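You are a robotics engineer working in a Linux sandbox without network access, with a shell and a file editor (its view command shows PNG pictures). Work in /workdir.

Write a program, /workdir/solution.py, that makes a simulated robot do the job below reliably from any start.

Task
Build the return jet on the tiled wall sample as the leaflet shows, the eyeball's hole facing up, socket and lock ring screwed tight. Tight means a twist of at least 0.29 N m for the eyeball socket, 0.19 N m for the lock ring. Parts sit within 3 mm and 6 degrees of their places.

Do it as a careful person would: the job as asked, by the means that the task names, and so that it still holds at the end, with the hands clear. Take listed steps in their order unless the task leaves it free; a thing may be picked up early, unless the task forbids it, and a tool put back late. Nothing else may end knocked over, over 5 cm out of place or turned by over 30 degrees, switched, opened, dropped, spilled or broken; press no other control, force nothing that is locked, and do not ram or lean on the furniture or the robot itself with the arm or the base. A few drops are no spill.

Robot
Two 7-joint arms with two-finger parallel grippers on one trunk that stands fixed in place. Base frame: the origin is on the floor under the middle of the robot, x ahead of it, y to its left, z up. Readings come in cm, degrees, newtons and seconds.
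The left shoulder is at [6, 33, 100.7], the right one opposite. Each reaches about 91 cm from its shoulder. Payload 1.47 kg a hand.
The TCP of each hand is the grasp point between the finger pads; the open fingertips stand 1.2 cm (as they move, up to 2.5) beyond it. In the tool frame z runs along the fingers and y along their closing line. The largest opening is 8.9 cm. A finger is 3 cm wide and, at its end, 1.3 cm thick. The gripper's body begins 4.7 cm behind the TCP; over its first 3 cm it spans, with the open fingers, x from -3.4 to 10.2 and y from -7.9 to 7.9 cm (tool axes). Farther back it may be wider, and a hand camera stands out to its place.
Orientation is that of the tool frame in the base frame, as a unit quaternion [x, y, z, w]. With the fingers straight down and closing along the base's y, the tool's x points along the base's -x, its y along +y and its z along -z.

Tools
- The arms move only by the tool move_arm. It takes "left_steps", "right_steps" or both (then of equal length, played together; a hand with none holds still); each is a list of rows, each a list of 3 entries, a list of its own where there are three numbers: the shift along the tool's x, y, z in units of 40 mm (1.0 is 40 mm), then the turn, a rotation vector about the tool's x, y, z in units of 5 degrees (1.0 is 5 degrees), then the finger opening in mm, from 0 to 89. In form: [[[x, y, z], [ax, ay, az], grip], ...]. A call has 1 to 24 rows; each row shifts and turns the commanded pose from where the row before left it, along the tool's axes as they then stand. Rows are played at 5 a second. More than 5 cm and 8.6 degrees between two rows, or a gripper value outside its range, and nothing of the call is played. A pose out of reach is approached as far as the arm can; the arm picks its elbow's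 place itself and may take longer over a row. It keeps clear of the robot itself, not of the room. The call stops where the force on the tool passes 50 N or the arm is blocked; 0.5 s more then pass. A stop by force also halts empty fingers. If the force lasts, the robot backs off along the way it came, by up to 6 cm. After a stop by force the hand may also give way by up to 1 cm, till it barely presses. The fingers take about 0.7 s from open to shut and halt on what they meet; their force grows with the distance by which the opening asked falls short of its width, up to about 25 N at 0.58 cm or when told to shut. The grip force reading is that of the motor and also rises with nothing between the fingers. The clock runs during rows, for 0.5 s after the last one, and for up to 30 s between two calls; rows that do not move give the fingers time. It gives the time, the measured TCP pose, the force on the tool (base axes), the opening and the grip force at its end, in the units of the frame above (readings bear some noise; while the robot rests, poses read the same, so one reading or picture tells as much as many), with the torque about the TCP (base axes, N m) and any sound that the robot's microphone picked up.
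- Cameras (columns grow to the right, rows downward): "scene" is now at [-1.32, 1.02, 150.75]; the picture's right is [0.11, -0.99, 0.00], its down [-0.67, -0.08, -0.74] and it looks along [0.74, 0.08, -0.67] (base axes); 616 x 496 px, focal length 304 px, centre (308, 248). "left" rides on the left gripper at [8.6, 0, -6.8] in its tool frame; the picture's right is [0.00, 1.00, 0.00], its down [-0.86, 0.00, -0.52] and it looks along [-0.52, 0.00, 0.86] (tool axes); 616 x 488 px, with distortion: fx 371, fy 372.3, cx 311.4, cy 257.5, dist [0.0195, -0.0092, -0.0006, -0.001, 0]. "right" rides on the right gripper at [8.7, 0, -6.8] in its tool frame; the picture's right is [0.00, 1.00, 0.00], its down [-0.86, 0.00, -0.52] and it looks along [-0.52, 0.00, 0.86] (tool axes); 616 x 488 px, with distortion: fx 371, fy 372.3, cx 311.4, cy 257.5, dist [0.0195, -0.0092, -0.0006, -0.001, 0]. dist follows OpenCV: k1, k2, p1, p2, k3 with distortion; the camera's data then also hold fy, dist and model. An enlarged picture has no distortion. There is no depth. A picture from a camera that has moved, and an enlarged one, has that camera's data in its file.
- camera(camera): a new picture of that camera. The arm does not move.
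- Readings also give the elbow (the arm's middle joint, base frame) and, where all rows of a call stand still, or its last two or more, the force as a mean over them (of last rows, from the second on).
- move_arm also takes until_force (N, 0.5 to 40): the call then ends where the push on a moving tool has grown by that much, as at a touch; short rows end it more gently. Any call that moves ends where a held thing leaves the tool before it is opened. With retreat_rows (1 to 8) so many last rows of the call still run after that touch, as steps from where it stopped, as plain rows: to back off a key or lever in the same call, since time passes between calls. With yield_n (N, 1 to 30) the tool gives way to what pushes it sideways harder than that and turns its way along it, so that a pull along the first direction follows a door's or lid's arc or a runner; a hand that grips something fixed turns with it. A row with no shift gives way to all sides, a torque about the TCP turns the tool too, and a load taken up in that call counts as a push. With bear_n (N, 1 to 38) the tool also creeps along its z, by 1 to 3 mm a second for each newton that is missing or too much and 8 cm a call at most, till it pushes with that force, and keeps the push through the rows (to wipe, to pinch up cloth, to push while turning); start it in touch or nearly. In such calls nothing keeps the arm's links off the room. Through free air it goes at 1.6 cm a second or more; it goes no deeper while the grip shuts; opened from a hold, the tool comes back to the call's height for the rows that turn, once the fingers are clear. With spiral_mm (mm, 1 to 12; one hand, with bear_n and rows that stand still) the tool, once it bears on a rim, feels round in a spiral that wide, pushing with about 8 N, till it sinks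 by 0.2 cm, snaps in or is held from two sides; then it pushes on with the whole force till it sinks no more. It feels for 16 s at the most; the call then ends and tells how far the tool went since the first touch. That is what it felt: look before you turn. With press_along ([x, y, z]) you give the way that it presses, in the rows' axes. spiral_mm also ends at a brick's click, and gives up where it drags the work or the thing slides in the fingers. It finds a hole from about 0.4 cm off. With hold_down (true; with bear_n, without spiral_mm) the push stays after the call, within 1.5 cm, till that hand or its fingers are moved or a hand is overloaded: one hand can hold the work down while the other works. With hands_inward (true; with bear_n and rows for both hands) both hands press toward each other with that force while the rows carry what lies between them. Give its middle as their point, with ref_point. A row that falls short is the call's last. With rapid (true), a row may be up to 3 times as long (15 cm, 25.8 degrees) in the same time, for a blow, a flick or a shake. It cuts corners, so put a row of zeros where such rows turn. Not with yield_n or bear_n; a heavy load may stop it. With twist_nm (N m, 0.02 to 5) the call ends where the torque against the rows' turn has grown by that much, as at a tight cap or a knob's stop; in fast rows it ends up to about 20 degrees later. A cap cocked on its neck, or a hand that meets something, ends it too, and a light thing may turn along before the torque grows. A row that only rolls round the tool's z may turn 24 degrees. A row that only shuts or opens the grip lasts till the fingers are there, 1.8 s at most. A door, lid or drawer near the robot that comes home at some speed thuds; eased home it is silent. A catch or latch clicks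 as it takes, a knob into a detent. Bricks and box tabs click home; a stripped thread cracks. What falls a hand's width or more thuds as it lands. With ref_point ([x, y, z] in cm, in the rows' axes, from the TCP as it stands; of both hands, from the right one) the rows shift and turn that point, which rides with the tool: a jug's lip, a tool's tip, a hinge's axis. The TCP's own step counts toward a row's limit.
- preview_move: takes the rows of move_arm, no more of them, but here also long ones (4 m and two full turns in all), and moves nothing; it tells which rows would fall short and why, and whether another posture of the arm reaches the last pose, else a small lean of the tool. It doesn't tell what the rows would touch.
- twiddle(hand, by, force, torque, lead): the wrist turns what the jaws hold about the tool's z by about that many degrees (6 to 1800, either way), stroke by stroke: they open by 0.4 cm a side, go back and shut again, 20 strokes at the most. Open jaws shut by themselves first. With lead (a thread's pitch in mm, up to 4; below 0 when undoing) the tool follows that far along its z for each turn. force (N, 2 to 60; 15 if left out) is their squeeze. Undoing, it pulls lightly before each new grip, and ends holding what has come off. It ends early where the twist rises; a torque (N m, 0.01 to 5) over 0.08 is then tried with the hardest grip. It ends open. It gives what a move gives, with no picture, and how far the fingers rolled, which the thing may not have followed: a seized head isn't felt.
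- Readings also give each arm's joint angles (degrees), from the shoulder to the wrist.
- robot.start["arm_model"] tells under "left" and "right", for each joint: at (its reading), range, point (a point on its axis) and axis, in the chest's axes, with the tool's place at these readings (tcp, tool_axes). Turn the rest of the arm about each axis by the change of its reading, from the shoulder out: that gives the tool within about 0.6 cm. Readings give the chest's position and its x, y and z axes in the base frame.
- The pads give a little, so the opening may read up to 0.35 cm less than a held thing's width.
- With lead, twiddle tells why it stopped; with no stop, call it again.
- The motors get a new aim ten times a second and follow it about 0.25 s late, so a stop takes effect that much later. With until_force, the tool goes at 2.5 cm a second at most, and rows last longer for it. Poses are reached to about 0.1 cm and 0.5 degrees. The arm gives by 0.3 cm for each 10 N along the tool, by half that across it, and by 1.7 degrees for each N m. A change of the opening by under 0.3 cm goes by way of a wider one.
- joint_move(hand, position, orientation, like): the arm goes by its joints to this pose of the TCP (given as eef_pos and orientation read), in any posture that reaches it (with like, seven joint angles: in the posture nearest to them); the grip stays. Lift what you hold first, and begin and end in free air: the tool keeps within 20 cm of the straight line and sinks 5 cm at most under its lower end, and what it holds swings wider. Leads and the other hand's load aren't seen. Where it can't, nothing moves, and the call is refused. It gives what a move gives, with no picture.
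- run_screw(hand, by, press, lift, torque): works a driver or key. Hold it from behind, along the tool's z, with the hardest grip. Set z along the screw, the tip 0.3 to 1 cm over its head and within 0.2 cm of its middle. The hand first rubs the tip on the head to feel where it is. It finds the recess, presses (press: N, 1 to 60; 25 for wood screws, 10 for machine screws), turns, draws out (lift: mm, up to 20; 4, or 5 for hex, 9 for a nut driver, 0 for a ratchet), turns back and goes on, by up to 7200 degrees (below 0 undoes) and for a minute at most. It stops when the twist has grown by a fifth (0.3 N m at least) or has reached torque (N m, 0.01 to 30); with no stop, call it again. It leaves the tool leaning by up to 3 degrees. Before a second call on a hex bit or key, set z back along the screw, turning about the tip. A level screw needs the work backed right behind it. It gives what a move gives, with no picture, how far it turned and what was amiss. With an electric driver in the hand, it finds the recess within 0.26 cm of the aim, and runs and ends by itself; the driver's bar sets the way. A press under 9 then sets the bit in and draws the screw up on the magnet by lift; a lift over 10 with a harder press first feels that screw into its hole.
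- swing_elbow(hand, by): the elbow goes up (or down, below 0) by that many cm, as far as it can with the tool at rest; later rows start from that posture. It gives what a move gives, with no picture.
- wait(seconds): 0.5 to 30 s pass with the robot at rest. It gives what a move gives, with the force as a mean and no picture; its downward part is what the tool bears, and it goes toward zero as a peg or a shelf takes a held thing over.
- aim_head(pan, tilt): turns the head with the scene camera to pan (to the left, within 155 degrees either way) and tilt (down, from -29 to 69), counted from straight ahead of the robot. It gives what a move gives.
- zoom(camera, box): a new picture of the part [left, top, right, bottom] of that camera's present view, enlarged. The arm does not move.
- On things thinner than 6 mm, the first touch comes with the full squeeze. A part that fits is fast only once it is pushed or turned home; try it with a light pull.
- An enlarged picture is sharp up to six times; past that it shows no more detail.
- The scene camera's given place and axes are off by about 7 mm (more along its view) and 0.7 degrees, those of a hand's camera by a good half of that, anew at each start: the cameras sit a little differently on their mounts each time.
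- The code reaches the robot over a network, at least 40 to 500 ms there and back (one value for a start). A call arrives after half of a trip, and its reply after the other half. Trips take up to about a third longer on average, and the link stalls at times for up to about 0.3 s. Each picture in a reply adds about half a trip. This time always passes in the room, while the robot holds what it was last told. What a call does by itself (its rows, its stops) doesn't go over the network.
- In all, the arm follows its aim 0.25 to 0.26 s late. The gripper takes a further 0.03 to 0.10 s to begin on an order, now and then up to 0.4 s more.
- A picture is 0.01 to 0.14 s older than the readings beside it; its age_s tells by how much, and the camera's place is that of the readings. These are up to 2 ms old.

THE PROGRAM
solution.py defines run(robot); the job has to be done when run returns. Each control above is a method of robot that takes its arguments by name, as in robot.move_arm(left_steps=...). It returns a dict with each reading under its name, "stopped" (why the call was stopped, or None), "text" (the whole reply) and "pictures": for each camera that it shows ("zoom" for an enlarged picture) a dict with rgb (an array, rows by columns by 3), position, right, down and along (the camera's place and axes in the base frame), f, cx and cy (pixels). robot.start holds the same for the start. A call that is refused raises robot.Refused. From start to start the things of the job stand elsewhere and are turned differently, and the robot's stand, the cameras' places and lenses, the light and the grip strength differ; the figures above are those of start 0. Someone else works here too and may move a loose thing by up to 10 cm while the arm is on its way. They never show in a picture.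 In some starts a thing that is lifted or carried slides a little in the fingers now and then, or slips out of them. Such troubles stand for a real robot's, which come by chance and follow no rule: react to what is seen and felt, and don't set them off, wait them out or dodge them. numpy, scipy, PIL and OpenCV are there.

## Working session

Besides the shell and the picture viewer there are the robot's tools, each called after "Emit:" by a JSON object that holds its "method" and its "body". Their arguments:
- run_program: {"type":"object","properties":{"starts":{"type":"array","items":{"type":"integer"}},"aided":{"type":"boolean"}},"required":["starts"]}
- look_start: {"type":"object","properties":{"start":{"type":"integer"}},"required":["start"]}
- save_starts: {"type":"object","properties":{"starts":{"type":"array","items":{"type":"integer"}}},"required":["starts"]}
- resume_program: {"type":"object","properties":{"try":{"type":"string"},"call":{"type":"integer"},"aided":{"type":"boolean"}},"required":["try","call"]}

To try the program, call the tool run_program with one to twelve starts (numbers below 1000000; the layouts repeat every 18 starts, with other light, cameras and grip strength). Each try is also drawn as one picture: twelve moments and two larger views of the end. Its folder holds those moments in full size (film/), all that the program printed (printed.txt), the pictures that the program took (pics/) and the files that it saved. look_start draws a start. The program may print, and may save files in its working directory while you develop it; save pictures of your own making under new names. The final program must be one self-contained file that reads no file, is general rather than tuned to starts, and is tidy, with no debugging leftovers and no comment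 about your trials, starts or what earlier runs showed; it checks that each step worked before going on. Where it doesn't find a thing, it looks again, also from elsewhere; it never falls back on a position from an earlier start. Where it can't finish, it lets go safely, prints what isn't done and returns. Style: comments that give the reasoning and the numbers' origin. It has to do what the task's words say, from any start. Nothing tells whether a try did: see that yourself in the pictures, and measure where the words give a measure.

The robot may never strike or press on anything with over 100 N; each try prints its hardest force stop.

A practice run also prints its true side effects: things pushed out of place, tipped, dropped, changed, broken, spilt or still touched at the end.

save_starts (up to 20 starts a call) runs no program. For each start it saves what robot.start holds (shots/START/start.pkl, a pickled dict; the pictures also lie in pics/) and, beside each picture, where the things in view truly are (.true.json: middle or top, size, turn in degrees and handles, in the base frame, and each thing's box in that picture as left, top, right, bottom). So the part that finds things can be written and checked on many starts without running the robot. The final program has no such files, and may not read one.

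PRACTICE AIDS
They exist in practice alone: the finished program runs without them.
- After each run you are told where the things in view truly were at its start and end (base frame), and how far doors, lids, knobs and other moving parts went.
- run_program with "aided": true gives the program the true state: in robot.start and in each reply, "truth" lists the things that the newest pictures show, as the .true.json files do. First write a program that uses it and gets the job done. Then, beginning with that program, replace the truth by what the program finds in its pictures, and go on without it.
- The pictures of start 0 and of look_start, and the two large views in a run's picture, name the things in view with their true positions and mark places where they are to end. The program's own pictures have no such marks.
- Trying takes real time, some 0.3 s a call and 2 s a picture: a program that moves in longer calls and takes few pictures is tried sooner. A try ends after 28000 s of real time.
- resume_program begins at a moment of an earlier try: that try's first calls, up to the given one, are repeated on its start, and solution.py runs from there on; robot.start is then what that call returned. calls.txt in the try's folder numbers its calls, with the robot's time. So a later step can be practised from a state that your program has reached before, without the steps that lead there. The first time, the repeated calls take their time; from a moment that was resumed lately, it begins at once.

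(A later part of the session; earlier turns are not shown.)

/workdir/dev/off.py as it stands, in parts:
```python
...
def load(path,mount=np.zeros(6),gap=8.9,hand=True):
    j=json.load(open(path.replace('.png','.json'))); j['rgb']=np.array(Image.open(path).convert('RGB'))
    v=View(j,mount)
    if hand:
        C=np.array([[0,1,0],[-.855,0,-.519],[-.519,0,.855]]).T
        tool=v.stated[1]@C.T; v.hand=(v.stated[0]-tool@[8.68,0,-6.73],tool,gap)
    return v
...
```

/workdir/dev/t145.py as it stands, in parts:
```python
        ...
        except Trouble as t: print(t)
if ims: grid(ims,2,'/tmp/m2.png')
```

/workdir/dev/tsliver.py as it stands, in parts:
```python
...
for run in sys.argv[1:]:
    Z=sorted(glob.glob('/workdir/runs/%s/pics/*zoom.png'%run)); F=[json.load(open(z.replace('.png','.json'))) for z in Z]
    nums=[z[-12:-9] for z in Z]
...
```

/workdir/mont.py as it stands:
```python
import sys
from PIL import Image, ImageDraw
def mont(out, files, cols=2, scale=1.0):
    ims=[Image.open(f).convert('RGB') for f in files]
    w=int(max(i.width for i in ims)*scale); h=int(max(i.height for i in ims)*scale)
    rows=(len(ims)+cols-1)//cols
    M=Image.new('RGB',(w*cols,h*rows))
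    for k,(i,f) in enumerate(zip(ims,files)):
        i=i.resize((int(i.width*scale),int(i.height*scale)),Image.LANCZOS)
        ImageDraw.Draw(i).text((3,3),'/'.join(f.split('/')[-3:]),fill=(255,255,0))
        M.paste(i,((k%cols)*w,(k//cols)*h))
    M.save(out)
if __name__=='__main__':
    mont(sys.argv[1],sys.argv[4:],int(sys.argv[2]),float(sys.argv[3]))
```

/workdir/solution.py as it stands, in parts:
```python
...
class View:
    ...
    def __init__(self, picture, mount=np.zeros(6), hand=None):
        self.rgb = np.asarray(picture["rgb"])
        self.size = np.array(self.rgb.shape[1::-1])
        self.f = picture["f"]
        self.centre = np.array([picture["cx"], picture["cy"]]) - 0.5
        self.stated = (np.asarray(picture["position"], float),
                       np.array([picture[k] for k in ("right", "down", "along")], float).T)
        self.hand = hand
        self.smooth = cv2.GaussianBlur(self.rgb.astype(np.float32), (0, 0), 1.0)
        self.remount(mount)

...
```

View /tmp/m1.png

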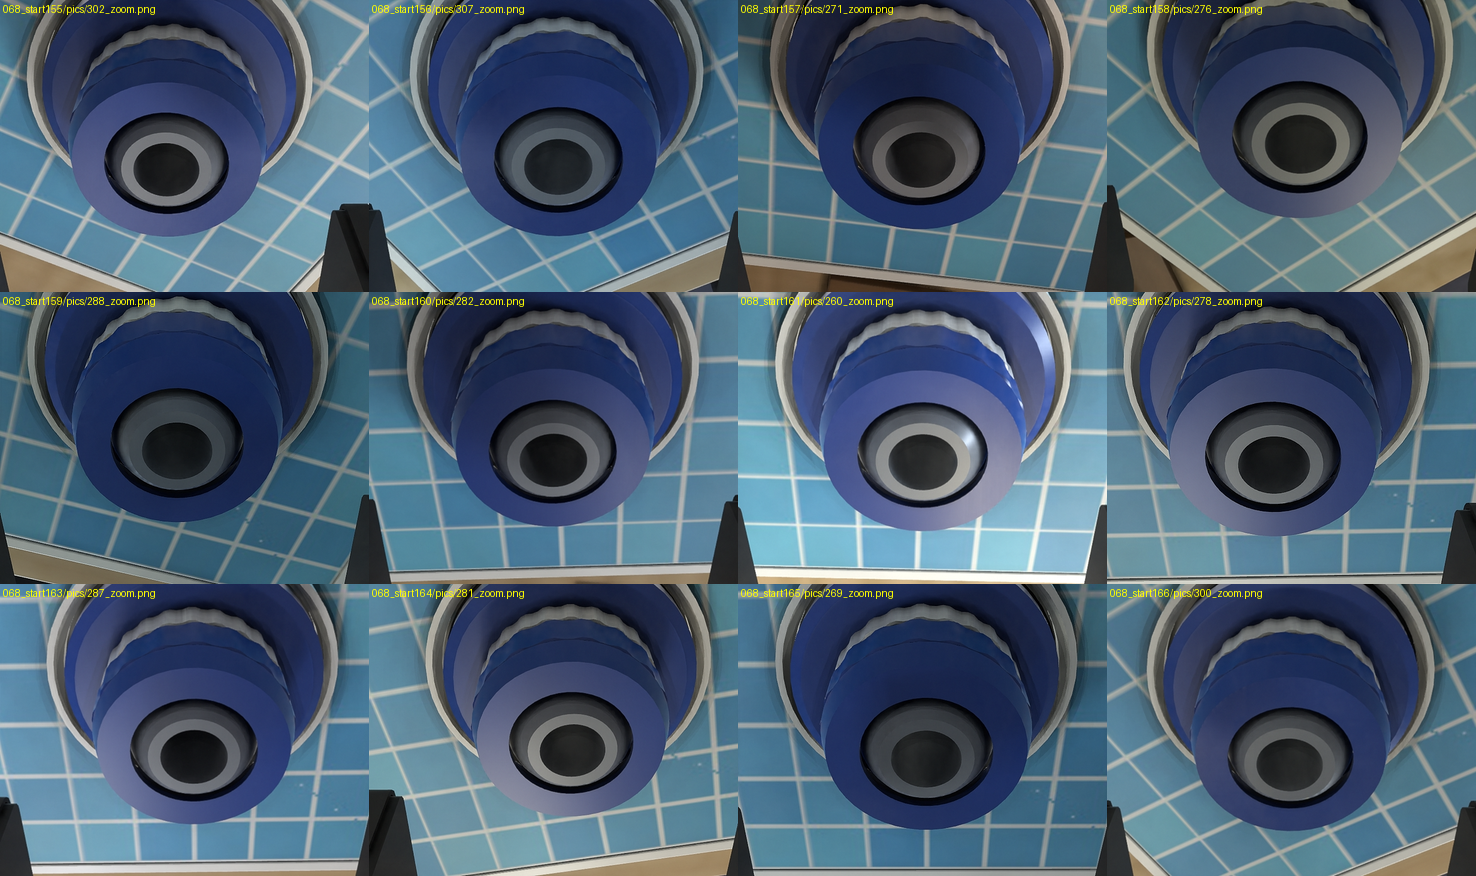

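View /workdir/runs/068_start166/film.png

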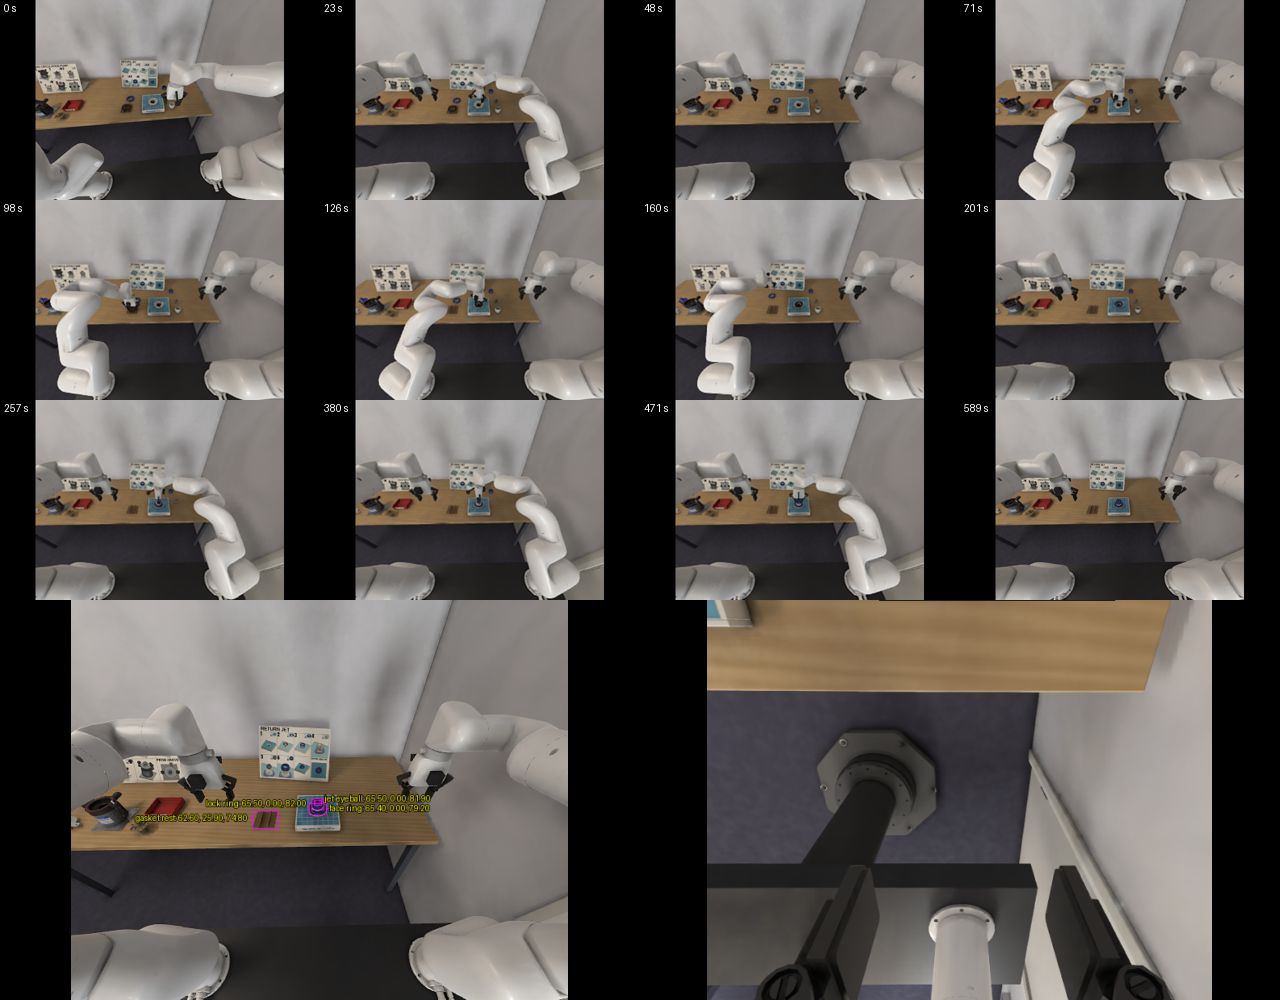

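Emit:
{"method": "run_program", "body": {"starts": [167,168,169,170,171,172,173,174,175,176,177,178]}}

```text
start 167: the program ran to its end; ended at 550 s after 254 calls; force stops 0; side effects: none; picture: runs/069_start167/film.png
truly, at the start (base frame, cm): rubber gasket middle [59.5, 25.6, 75.9], turned -87.0 degrees; face ring middle [77.1, 24.9, 74.5], turned -67.0 degrees; jet eyeball middle [67.1, -20.2, 75.4], turned -124.0 degrees; eyeball socket middle [57.8, -18.0, 76.2], turned -120.0 degrees; lock ring middle [79.0, -25.3, 75.1], turned -100.0 degrees; gasket rest middle [59.5, 25.6, 74.8], turned -87.0 degrees; tiled wall sample middle [65.5, 0.0, 76.5], turned -90.0 degrees
truly, at the end (base frame, cm): rubber gasket middle [65.4, 0.0, 78.5], turned -108.0 degrees; face ring middle [65.5, 0.0, 79.2], turned -89.0 degrees; jet eyeball middle [65.5, 0.0, 81.9], turned -110.0 degrees; eyeball socket middle [65.5, 0.0, 79.6], turned 25.0 degrees; lock ring middle [65.5, 0.0, 82.0], turned -100.0 degrees; gasket rest middle [59.5, 25.6, 74.8], turned -87.0 degrees
The rubber gasket is in place.
The face ring is in place.
The eyeball socket is in place and holds 0.45 N m.
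The jet eyeball is in place.
The lock ring is in place and holds 0.34 N m.
The eyeball's hole faces up, 0.5 degrees off.

start 168: the program ran to its end; ended at 550 s after 242 calls; force stops 0; side effects: none; picture: runs/069_start168/film.png
truly, at the start (base frame, cm): rubber gasket middle [58.1, 18.7, 75.9], turned -88.0 degrees; face ring middle [81.9, 19.8, 74.5], turned -106.0 degrees; jet eyeball middle [69.7, -15.0, 75.4], turned -103.0 degrees; eyeball socket middle [59.8, -18.7, 76.2], turned -81.0 degrees; lock ring middle [69.8, -28.0, 75.1], turned -56.0 degrees; gasket rest middle [58.1, 18.7, 74.8], turned -88.0 degrees; tiled wall sample middle [65.5, 0.0, 76.5], turned -90.0 degrees
truly, at the end (base frame, cm): rubber gasket middle [65.4, 0.1, 78.5], turned -100.0 degrees; face ring middle [65.5, 0.0, 79.2], turned -126.0 degrees; jet eyeball middle [65.5, 0.0, 81.9], turned -93.0 degrees; eyeball socket middle [65.5, 0.0, 79.6], turned 64.0 degrees; lock ring middle [65.5, 0.0, 82.0], turned -128.0 degrees; gasket rest middle [58.1, 18.7, 74.8], turned -88.0 degrees
The rubber gasket is in place.
The face ring is in place.
The eyeball socket is in place and holds 0.45 N m.
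The jet eyeball is in place.
The lock ring is in place and holds 0.34 N m.
The eyeball's hole faces up, 0.9 degrees off.

start 169: the program ran to its end; ended at 555 s after 227 calls; force stops 0; side effects: none; picture: runs/069_start169/film.png
truly, at the start (base frame, cm): rubber gasket middle [58.6, 20.0, 75.9], turned -114.0 degrees; face ring middle [71.1, 24.8, 74.5], turned -86.0 degrees; jet eyeball middle [73.0, -15.7, 75.4], turned -84.0 degrees; eyeball socket middle [57.8, -22.1, 76.2], turned -103.0 degrees; lock ring middle [74.2, -24.5, 75.1], turned -125.0 degrees; gasket rest middle [58.6, 20.0, 74.8], turned -114.0 degrees; tiled wall sample middle [65.5, 0.0, 76.5], turned -90.0 degrees
truly, at the end (base frame, cm): rubber gasket middle [65.6, 0.0, 78.5], turned -129.0 degrees; face ring middle [65.6, -0.1, 79.2], turned -108.0 degrees; jet eyeball middle [65.5, -0.1, 81.9], turned -73.0 degrees; eyeball socket middle [65.5, -0.1, 79.6], turned 48.0 degrees; lock ring middle [65.5, -0.1, 82.0], turned 96.0 degrees; gasket rest middle [58.6, 20.0, 74.8], turned -114.0 degrees
The rubber gasket is in place.
The face ring is in place.
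The eyeball socket is in place and holds 0.45 N m.
The jet eyeball is in place.
The lock ring is in place and holds 0.34 N m.
The eyeball's hole faces up, 2.0 degrees off.

start 170: the program ran to its end; ended at 515 s after 246 calls; force stops 0; side effects: none; picture: runs/069_start170/film.png
truly, at the start (base frame, cm): rubber gasket middle [56.4, 22.3, 75.9], turned -87.0 degrees; face ring middle [74.6, 25.2, 74.5], turned -96.0 degrees; jet eyeball middle [65.8, -17.7, 75.4], turned -109.0 degrees; eyeball socket middle [56.7, -17.8, 76.2], turned -90.0 degrees; lock ring middle [69.9, -28.2, 75.1], turned -114.0 degrees; tiled wall sample middle [65.5, 0.0, 76.5], turned -90.0 degrees; gasket rest middle [56.4, 22.3, 74.8], turned -87.0 degrees
truly, at the end (base frame, cm): rubber gasket middle [65.4, -0.1, 78.5], turned -104.0 degrees; face ring middle [65.5, 0.0, 79.2], turned -118.0 degrees; jet eyeball middle [65.5, 0.0, 81.9], turned -94.0 degrees; eyeball socket middle [65.5, 0.0, 79.6], turned 67.0 degrees; lock ring middle [65.5, 0.0, 82.0], turned -107.0 degrees; gasket rest middle [56.4, 22.3, 74.8], turned -87.0 degrees
The rubber gasket is in place.
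The face ring is in place.
Looking again: the eyeball socket is not where it was.
The eyeball socket is in place and holds 0.45 N m.
The jet eyeball is in place.
The lock ring is in place and holds 0.34 N m.
The eyeball's hole faces up, 0.9 degrees off.

start 171: the program ran to its end; ended at 592 s after 269 calls; force stops 0; side effects: none; picture: runs/069_start171/film.png
truly, at the start (base frame, cm): rubber gasket middle [57.0, 19.3, 75.9], turned -102.0 degrees; face ring middle [73.6, 23.8, 74.5], turned -128.0 degrees; jet eyeball middle [70.9, -23.5, 75.4], turned -63.0 degrees; eyeball socket middle [62.0, -21.5, 76.2], turned -117.0 degrees; lock ring middle [80.5, -17.1, 75.1], turned -78.0 degrees; gasket rest middle [57.0, 19.3, 74.8], turned -102.0 degrees; tiled wall sample middle [65.5, 0.0, 76.5], turned -90.0 degrees
truly, at the end (base frame, cm): rubber gasket middle [65.5, 0.0, 78.5], turned -116.0 degrees; face ring middle [65.4, -0.1, 79.2], turned -155.0 degrees; jet eyeball middle [65.4, 0.0, 81.9], turned -46.0 degrees; eyeball socket middle [65.4, 0.0, 79.6], turned 35.0 degrees; lock ring middle [65.4, 0.0, 82.0], turned -83.0 degrees; gasket rest middle [57.1, 19.3, 74.8], turned -102.0 degrees
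The rubber gasket is in place.
Looking again: the face ring is not where it was.
The face ring is in place.
The eyeball socket is in place and holds 0.45 N m.
The jet eyeball is in place.
The lock ring is in place and holds 0.34 N m.
The eyeball's hole faces up, 2.2 degrees off.

start 172: the program ran to its end; ended at 533 s after 228 calls; force stops 0; side effects: none; picture: runs/069_start172/film.png
truly, at the start (base frame, cm): rubber gasket middle [63.6, 21.1, 75.9], turned -53.0 degrees; face ring middle [76.9, 20.2, 74.5], turned -95.0 degrees; jet eyeball middle [69.4, -24.2, 75.4], turned -102.0 degrees; eyeball socket middle [57.2, -20.9, 76.2], turned -122.0 degrees; lock ring middle [77.4, -22.7, 75.1], turned -76.0 degrees; gasket rest middle [63.6, 21.1, 74.8], turned -53.0 degrees; tiled wall sample middle [65.5, 0.0, 76.5], turned -90.0 degrees
truly, at the end (base frame, cm): rubber gasket middle [65.4, 0.0, 78.5], turned -75.0 degrees; face ring middle [65.5, 0.0, 79.2], turned -114.0 degrees; jet eyeball middle [65.5, 0.0, 81.9], turned -92.0 degrees; eyeball socket middle [65.5, 0.0, 79.6], turned 20.0 degrees; lock ring middle [65.5, 0.0, 82.0], turned -81.0 degrees; gasket rest middle [63.5, 21.1, 74.8], turned -54.0 degrees
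The rubber gasket is in place.
The face ring is in place.
The eyeball socket is in place and holds 0.45 N m.
The jet eyeball is in place.
The lock ring is in place and holds 0.34 N m.
The eyeball's hole faces up, 0.3 degrees off.

start 173: the program ran to its end; ended at 521 s after 250 calls; force stops 0; side effects: none; picture: runs/069_start173/film.png
truly, at the start (base frame, cm): rubber gasket middle [58.1, 23.8, 75.9], turned -61.0 degrees; face ring middle [81.8, 20.2, 74.5], turned -78.0 degrees; jet eyeball middle [69.9, -19.7, 75.4], turned -87.0 degrees; eyeball socket middle [57.7, -23.5, 76.2], turned -63.0 degrees; lock ring middle [76.9, -23.1, 75.1], turned -94.0 degrees; scaled impeller middle [57.0, 82.0, 77.5], turned -90.0 degrees; tiled wall sample middle [65.5, 0.0, 76.5], turned -90.0 degrees; scrap tray middle [70.5, 78.0, 75.7], turned -90.0 degrees
truly, at the end (base frame, cm): rubber gasket middle [65.6, -0.1, 78.5], turned -80.0 degrees; face ring middle [65.5, -0.1, 79.2], turned -98.0 degrees; jet eyeball middle [65.5, -0.1, 81.9], turned -69.0 degrees; eyeball socket middle [65.5, -0.1, 79.6], turned 89.0 degrees; lock ring middle [65.5, -0.1, 82.0], turned -96.0 degrees; gasket rest middle [58.1, 23.8, 74.8], turned -61.0 degrees
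The rubber gasket is in place.
The face ring is in place.
The eyeball socket is in place and holds 0.45 N m.
The jet eyeball is in place.
The lock ring is in place and holds 0.34 N m.
The eyeball's hole faces up, 0.4 degrees off.

start 174: the program ran to its end; ended at 505 s after 232 calls; force stops 0; side effects: none; picture: runs/069_start174/film.png
truly, at the start (base frame, cm): rubber gasket middle [60.3, 21.0, 75.9], turned -84.0 degrees; face ring middle [83.9, 23.1, 74.5], turned -100.0 degrees; jet eyeball middle [67.9, -17.3, 75.4], turned -56.0 degrees; eyeball socket middle [59.9, -21.2, 76.2], turned -78.0 degrees; lock ring middle [75.4, -23.6, 75.1], turned -80.0 degrees; tiled wall sample middle [65.5, 0.0, 76.5], turned -90.0 degrees; gasket rest middle [60.3, 21.0, 74.8], turned -84.0 degrees
truly, at the end (base frame, cm): rubber gasket middle [65.4, 0.1, 78.5], turned -100.0 degrees; face ring middle [65.5, 0.0, 79.2], turned -122.0 degrees; jet eyeball middle [65.5, 0.0, 81.9], turned -39.0 degrees; eyeball socket middle [65.5, 0.0, 79.6], turned 74.0 degrees; lock ring middle [65.5, 0.0, 82.0], turned 120.0 degrees; gasket rest middle [60.3, 20.9, 74.8], turned -84.0 degrees
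The rubber gasket is in place.
The face ring is in place.
The eyeball socket is in place and holds 0.45 N m.
The jet eyeball is in place.
The lock ring is in place and holds 0.34 N m.
The eyeball's hole faces up, 0.1 degrees off.

start 175: the program ran to its end; ended at 512 s after 232 calls; force stops 0; side effects: none; picture: runs/069_start175/film.png
truly, at the start (base frame, cm): rubber gasket middle [63.4, 20.0, 75.9], turned -94.0 degrees; face ring middle [75.8, 26.5, 74.5], turned -102.0 degrees; jet eyeball middle [70.1, -25.7, 75.4], turned -100.0 degrees; eyeball socket middle [54.0, -18.4, 76.2], turned -108.0 degrees; lock ring middle [80.2, -20.6, 75.1], turned -88.0 degrees; scaled impeller middle [57.0, 82.0, 77.5], turned -90.0 degrees; tiled wall sample middle [65.5, 0.0, 76.5], turned -90.0 degrees; scrap tray middle [70.5, 78.0, 75.7], turned -90.0 degrees
truly, at the end (base frame, cm): rubber gasket middle [65.5, 0.0, 78.5], turned -110.0 degrees; face ring middle [65.4, 0.0, 79.2], turned -126.0 degrees; jet eyeball middle [65.5, 0.0, 81.9], turned -76.0 degrees; eyeball socket middle [65.5, 0.0, 79.6], turned 41.0 degrees; lock ring middle [65.5, 0.0, 82.0], turned -89.0 degrees; gasket rest middle [63.4, 20.0, 74.8], turned -94.0 degrees
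The rubber gasket is in place.
The face ring is in place.
The eyeball socket is in place and holds 0.45 N m.
The jet eyeball is in place.
The lock ring is in place and holds 0.34 N m.
The eyeball's hole faces up, 2.7 degrees off.

start 176: the program ran to its end; ended at 533 s after 253 calls; force stops 0; side effects: none; picture: runs/069_start176/film.png
truly, at the start (base frame, cm): rubber gasket middle [59.5, 19.7, 75.9], turned -118.0 degrees; face ring middle [77.9, 17.3, 74.5], turned -99.0 degrees; jet eyeball middle [63.5, -17.4, 75.4], turned -72.0 degrees; eyeball socket middle [54.1, -17.5, 76.2], turned -87.0 degrees; lock ring middle [71.2, -27.4, 75.1], turned -100.0 degrees; gasket rest middle [59.5, 19.7, 74.8], turned -118.0 degrees
truly, at the end (base frame, cm): rubber gasket middle [65.5, -0.1, 78.5], turned -134.0 degrees; face ring middle [65.4, 0.0, 79.2], turned -114.0 degrees; jet eyeball middle [65.5, 0.0, 81.9], turned -50.0 degrees; eyeball socket middle [65.5, 0.0, 79.6], turned 63.0 degrees; lock ring middle [65.5, 0.0, 82.0], turned -174.0 degrees; gasket rest middle [59.5, 19.7, 74.8], turned -118.0 degrees
The rubber gasket is in place.
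The face ring is in place.
Looking again: a move stopped in row 2 (right hand): the held thing left the tool.
The eyeball socket is in place and holds 0.45 N m.
The jet eyeball is in place.
The lock ring is in place and holds 0.34 N m.
The eyeball's hole faces up, 0.8 degrees off.

start 177: the program ran to its end; ended at 579 s after 237 calls; force stops 0; side effects: none; picture: runs/069_start177/film.png
truly, at the start (base frame, cm): rubber gasket middle [57.5, 19.3, 75.9], turned -92.0 degrees; face ring middle [76.8, 20.8, 74.5], turned -84.0 degrees; jet eyeball middle [67.0, -15.5, 75.4], turned -114.0 degrees; eyeball socket middle [56.8, -18.4, 76.2], turned -96.0 degrees; lock ring middle [73.6, -24.2, 75.1], turned -97.0 degrees; gasket rest middle [57.5, 19.3, 74.8], turned -92.0 degrees; tiled wall sample middle [65.5, 0.0, 76.5], turned -90.0 degrees
truly, at the end (base frame, cm): rubber gasket middle [65.6, 0.0, 78.5], turned -105.0 degrees; face ring middle [65.5, -0.1, 79.2], turned -102.0 degrees; jet eyeball middle [65.5, 0.0, 81.9], turned -104.0 degrees; eyeball socket middle [65.5, 0.0, 79.6], turned 53.0 degrees; lock ring middle [65.5, 0.0, 82.0], turned 175.0 degrees; gasket rest middle [57.5, 19.3, 74.8], turned -92.0 degrees
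The rubber gasket is in place.
The face ring is in place.
The eyeball socket is in place and holds 0.45 N m.
The jet eyeball is in place.
The lock ring is in place and holds 0.34 N m.
The eyeball's hole faces up, 0.1 degrees off.

start 178: the program ran to its end; ended at 600 s after 240 calls; force stops 0; side effects: none; picture: runs/069_start178/film.png
truly, at the start (base frame, cm): rubber gasket middle [60.6, 21.2, 75.9], turned -100.0 degrees; face ring middle [75.6, 27.7, 74.5], turned -85.0 degrees; jet eyeball middle [68.6, -17.7, 75.4], turned -114.0 degrees; eyeball socket middle [57.9, -17.6, 76.2], turned -100.0 degrees; lock ring middle [73.6, -25.8, 75.1], turned -83.0 degrees; gasket rest middle [60.6, 21.2, 74.8], turned -100.0 degrees; tiled wall sample middle [65.5, 0.0, 76.5], turned -90.0 degrees
truly, at the end (base frame, cm): rubber gasket middle [65.5, 0.0, 78.5], turned -116.0 degrees; face ring middle [65.5, 0.0, 79.2], turned -109.0 degrees; jet eyeball middle [65.5, 0.0, 81.9], turned -100.0 degrees; eyeball socket middle [65.5, 0.0, 79.6], turned 50.0 degrees; lock ring middle [65.5, 0.0, 82.0], turned -179.0 degrees; gasket rest middle [60.6, 21.3, 74.8], turned -100.0 degrees
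The rubber gasket is in place.
The face ring is in place.
The eyeball socket is in place and holds 0.45 N m.
The jet eyeball is in place.
The lock ring is in place and holds 0.34 N m.
The eyeball's hole faces up, 1.9 degrees off.
```

```bash
cd /workdir; L=""; for s in $(seq 167 178); do L="$L $(ls runs/069_start$s/pics/*zoom.png | tail -1)"; done; python3 mont.py /tmp/m1.png 4 0.6 $L
python3 - <<'E'
import glob,json,subprocess
out=[]
for run,first in (('068_start155',1),('068_start156',1),('068_start160',1),('068_start166',1),('069_start171',1),('069_start170',0),('069_start176',0)):
    Z=sorted(glob.glob('/workdir/runs/%s/pics/*zoom.png'%run)); F=[json.load(open(z.replace('.png','.json'))) for z in Z]
    w=[i for i,f in enumerate(F) if f['f']<400 and f['along'][2]<-0.98 and f['position'][2]>105]
    print(run,[Z[i][-12:-9] for i in w])
    out+=[Z[w[first]].replace('/workdir/',''),Z[w[2]].replace('/workdir/','')]
subprocess.run(['python3','mont.py','/tmp/m2.png','4','0.7']+out)
E
md5sum solution.py runs/069_start178/solution.py runs/068_start155/solution.py; grep -nE "open\(|pickle|truth|imwrite|\.save\(|import os|TODO|debug" solution.py; python3 -m pyflakes solution.py 2>&1 | head -3
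```

```text
068_start155 ['030', '061', '114']
068_start156 ['030', '064', '122']
068_start160 ['030', '061', '119']
068_start166 ['030', '059', '114', '224']
069_start171 ['030', '061', '119']
069_start170 ['030', '061', '156']
069_start176 ['037', '068', '167']
680190cc9960f2f7ed5773dd94c4d137  solution.py
680190cc9960f2f7ed5773dd94c4d137  runs/069_start178/solution.py
680190cc9960f2f7ed5773dd94c4d137  runs/068_start155/solution.py
python3.13: No module named pyflakes
```

View /tmp/m1.png

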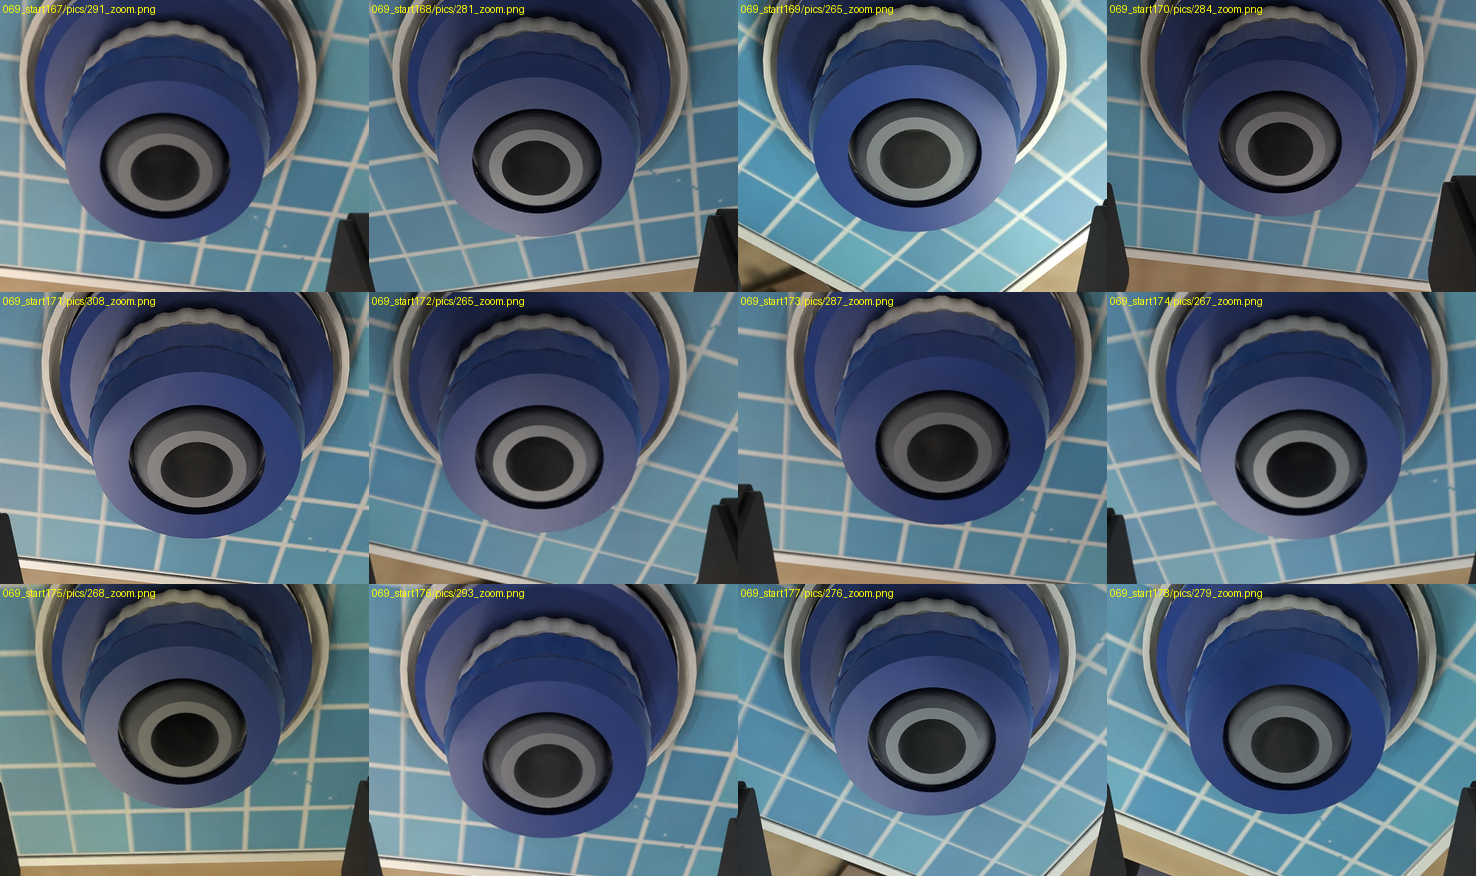

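View /tmp/m2.png

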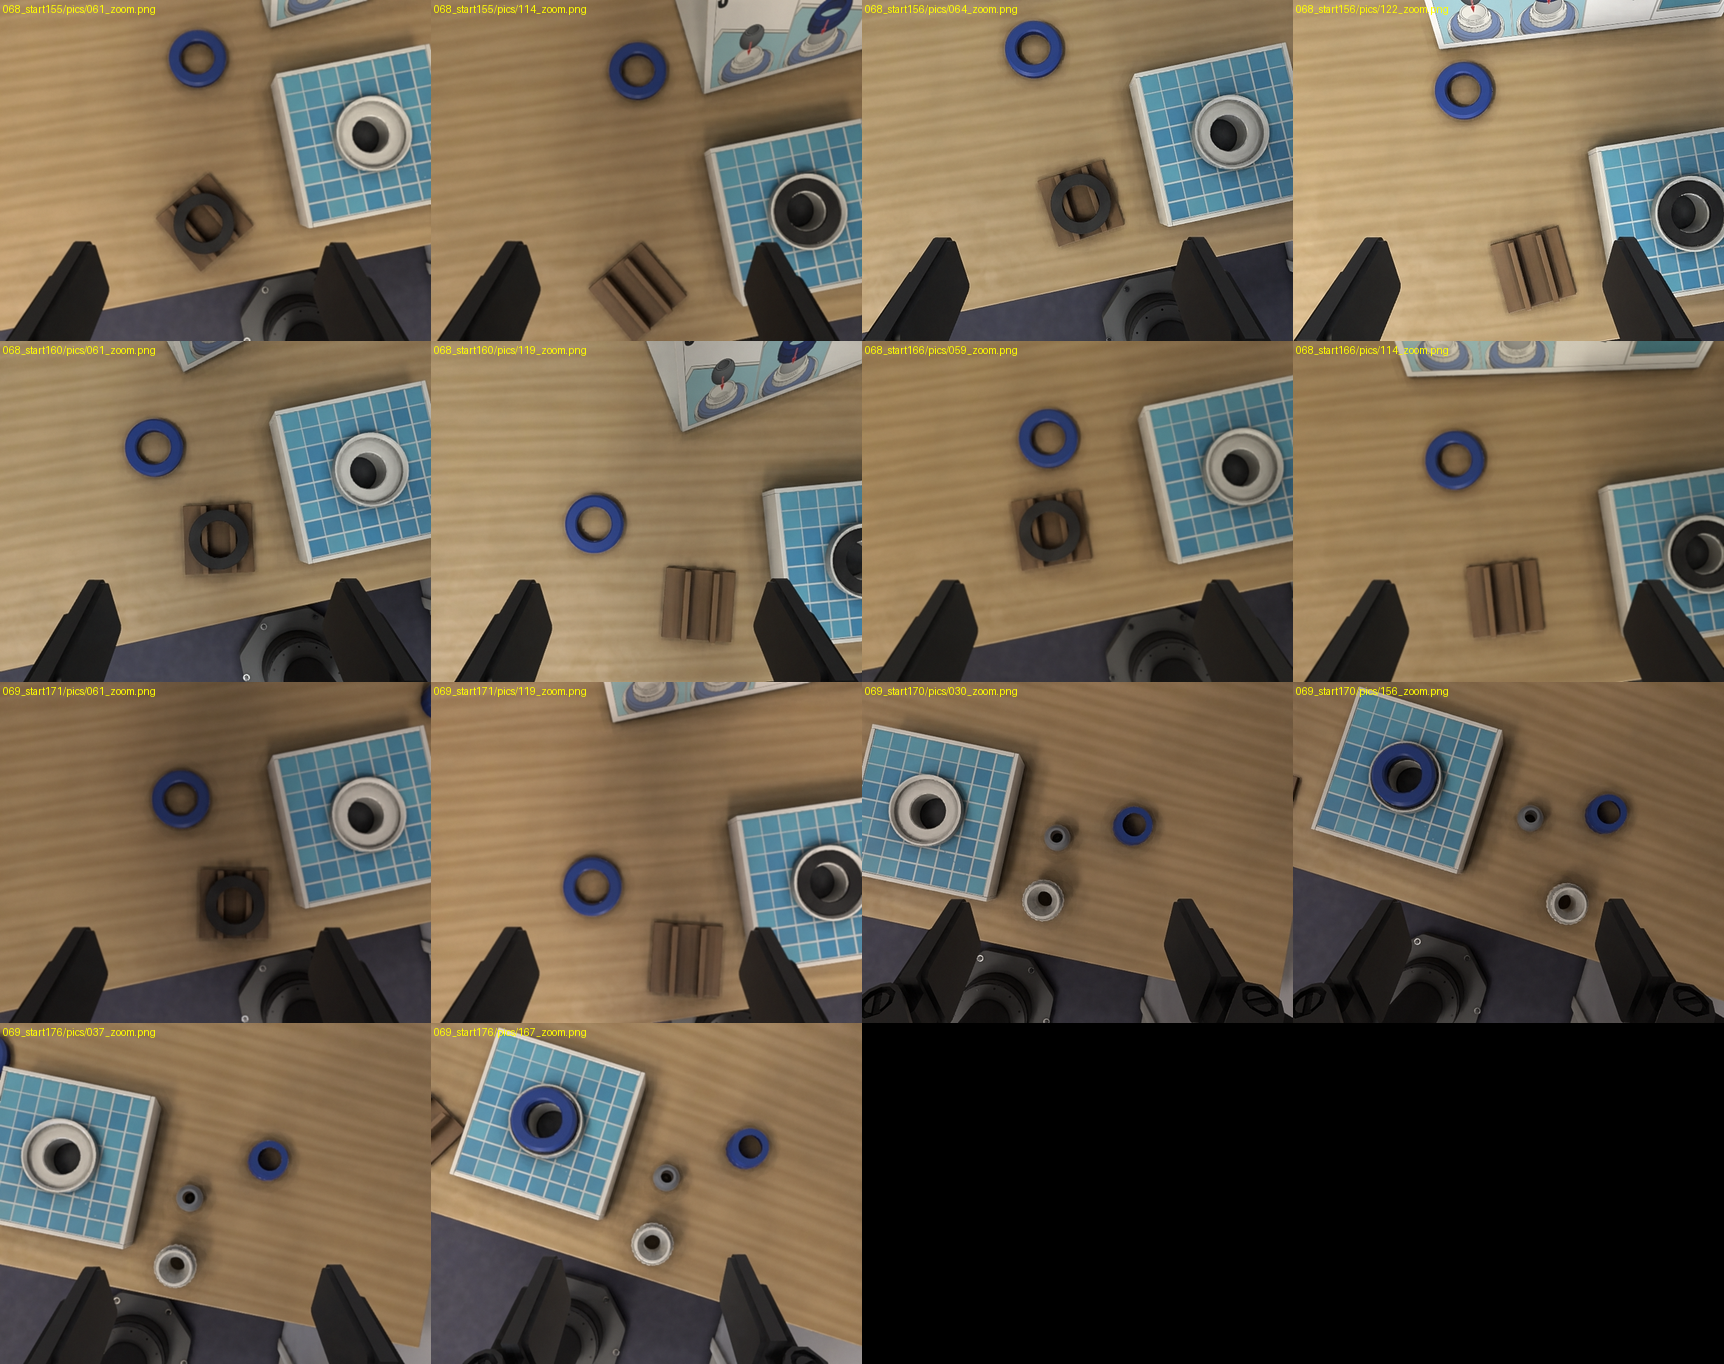

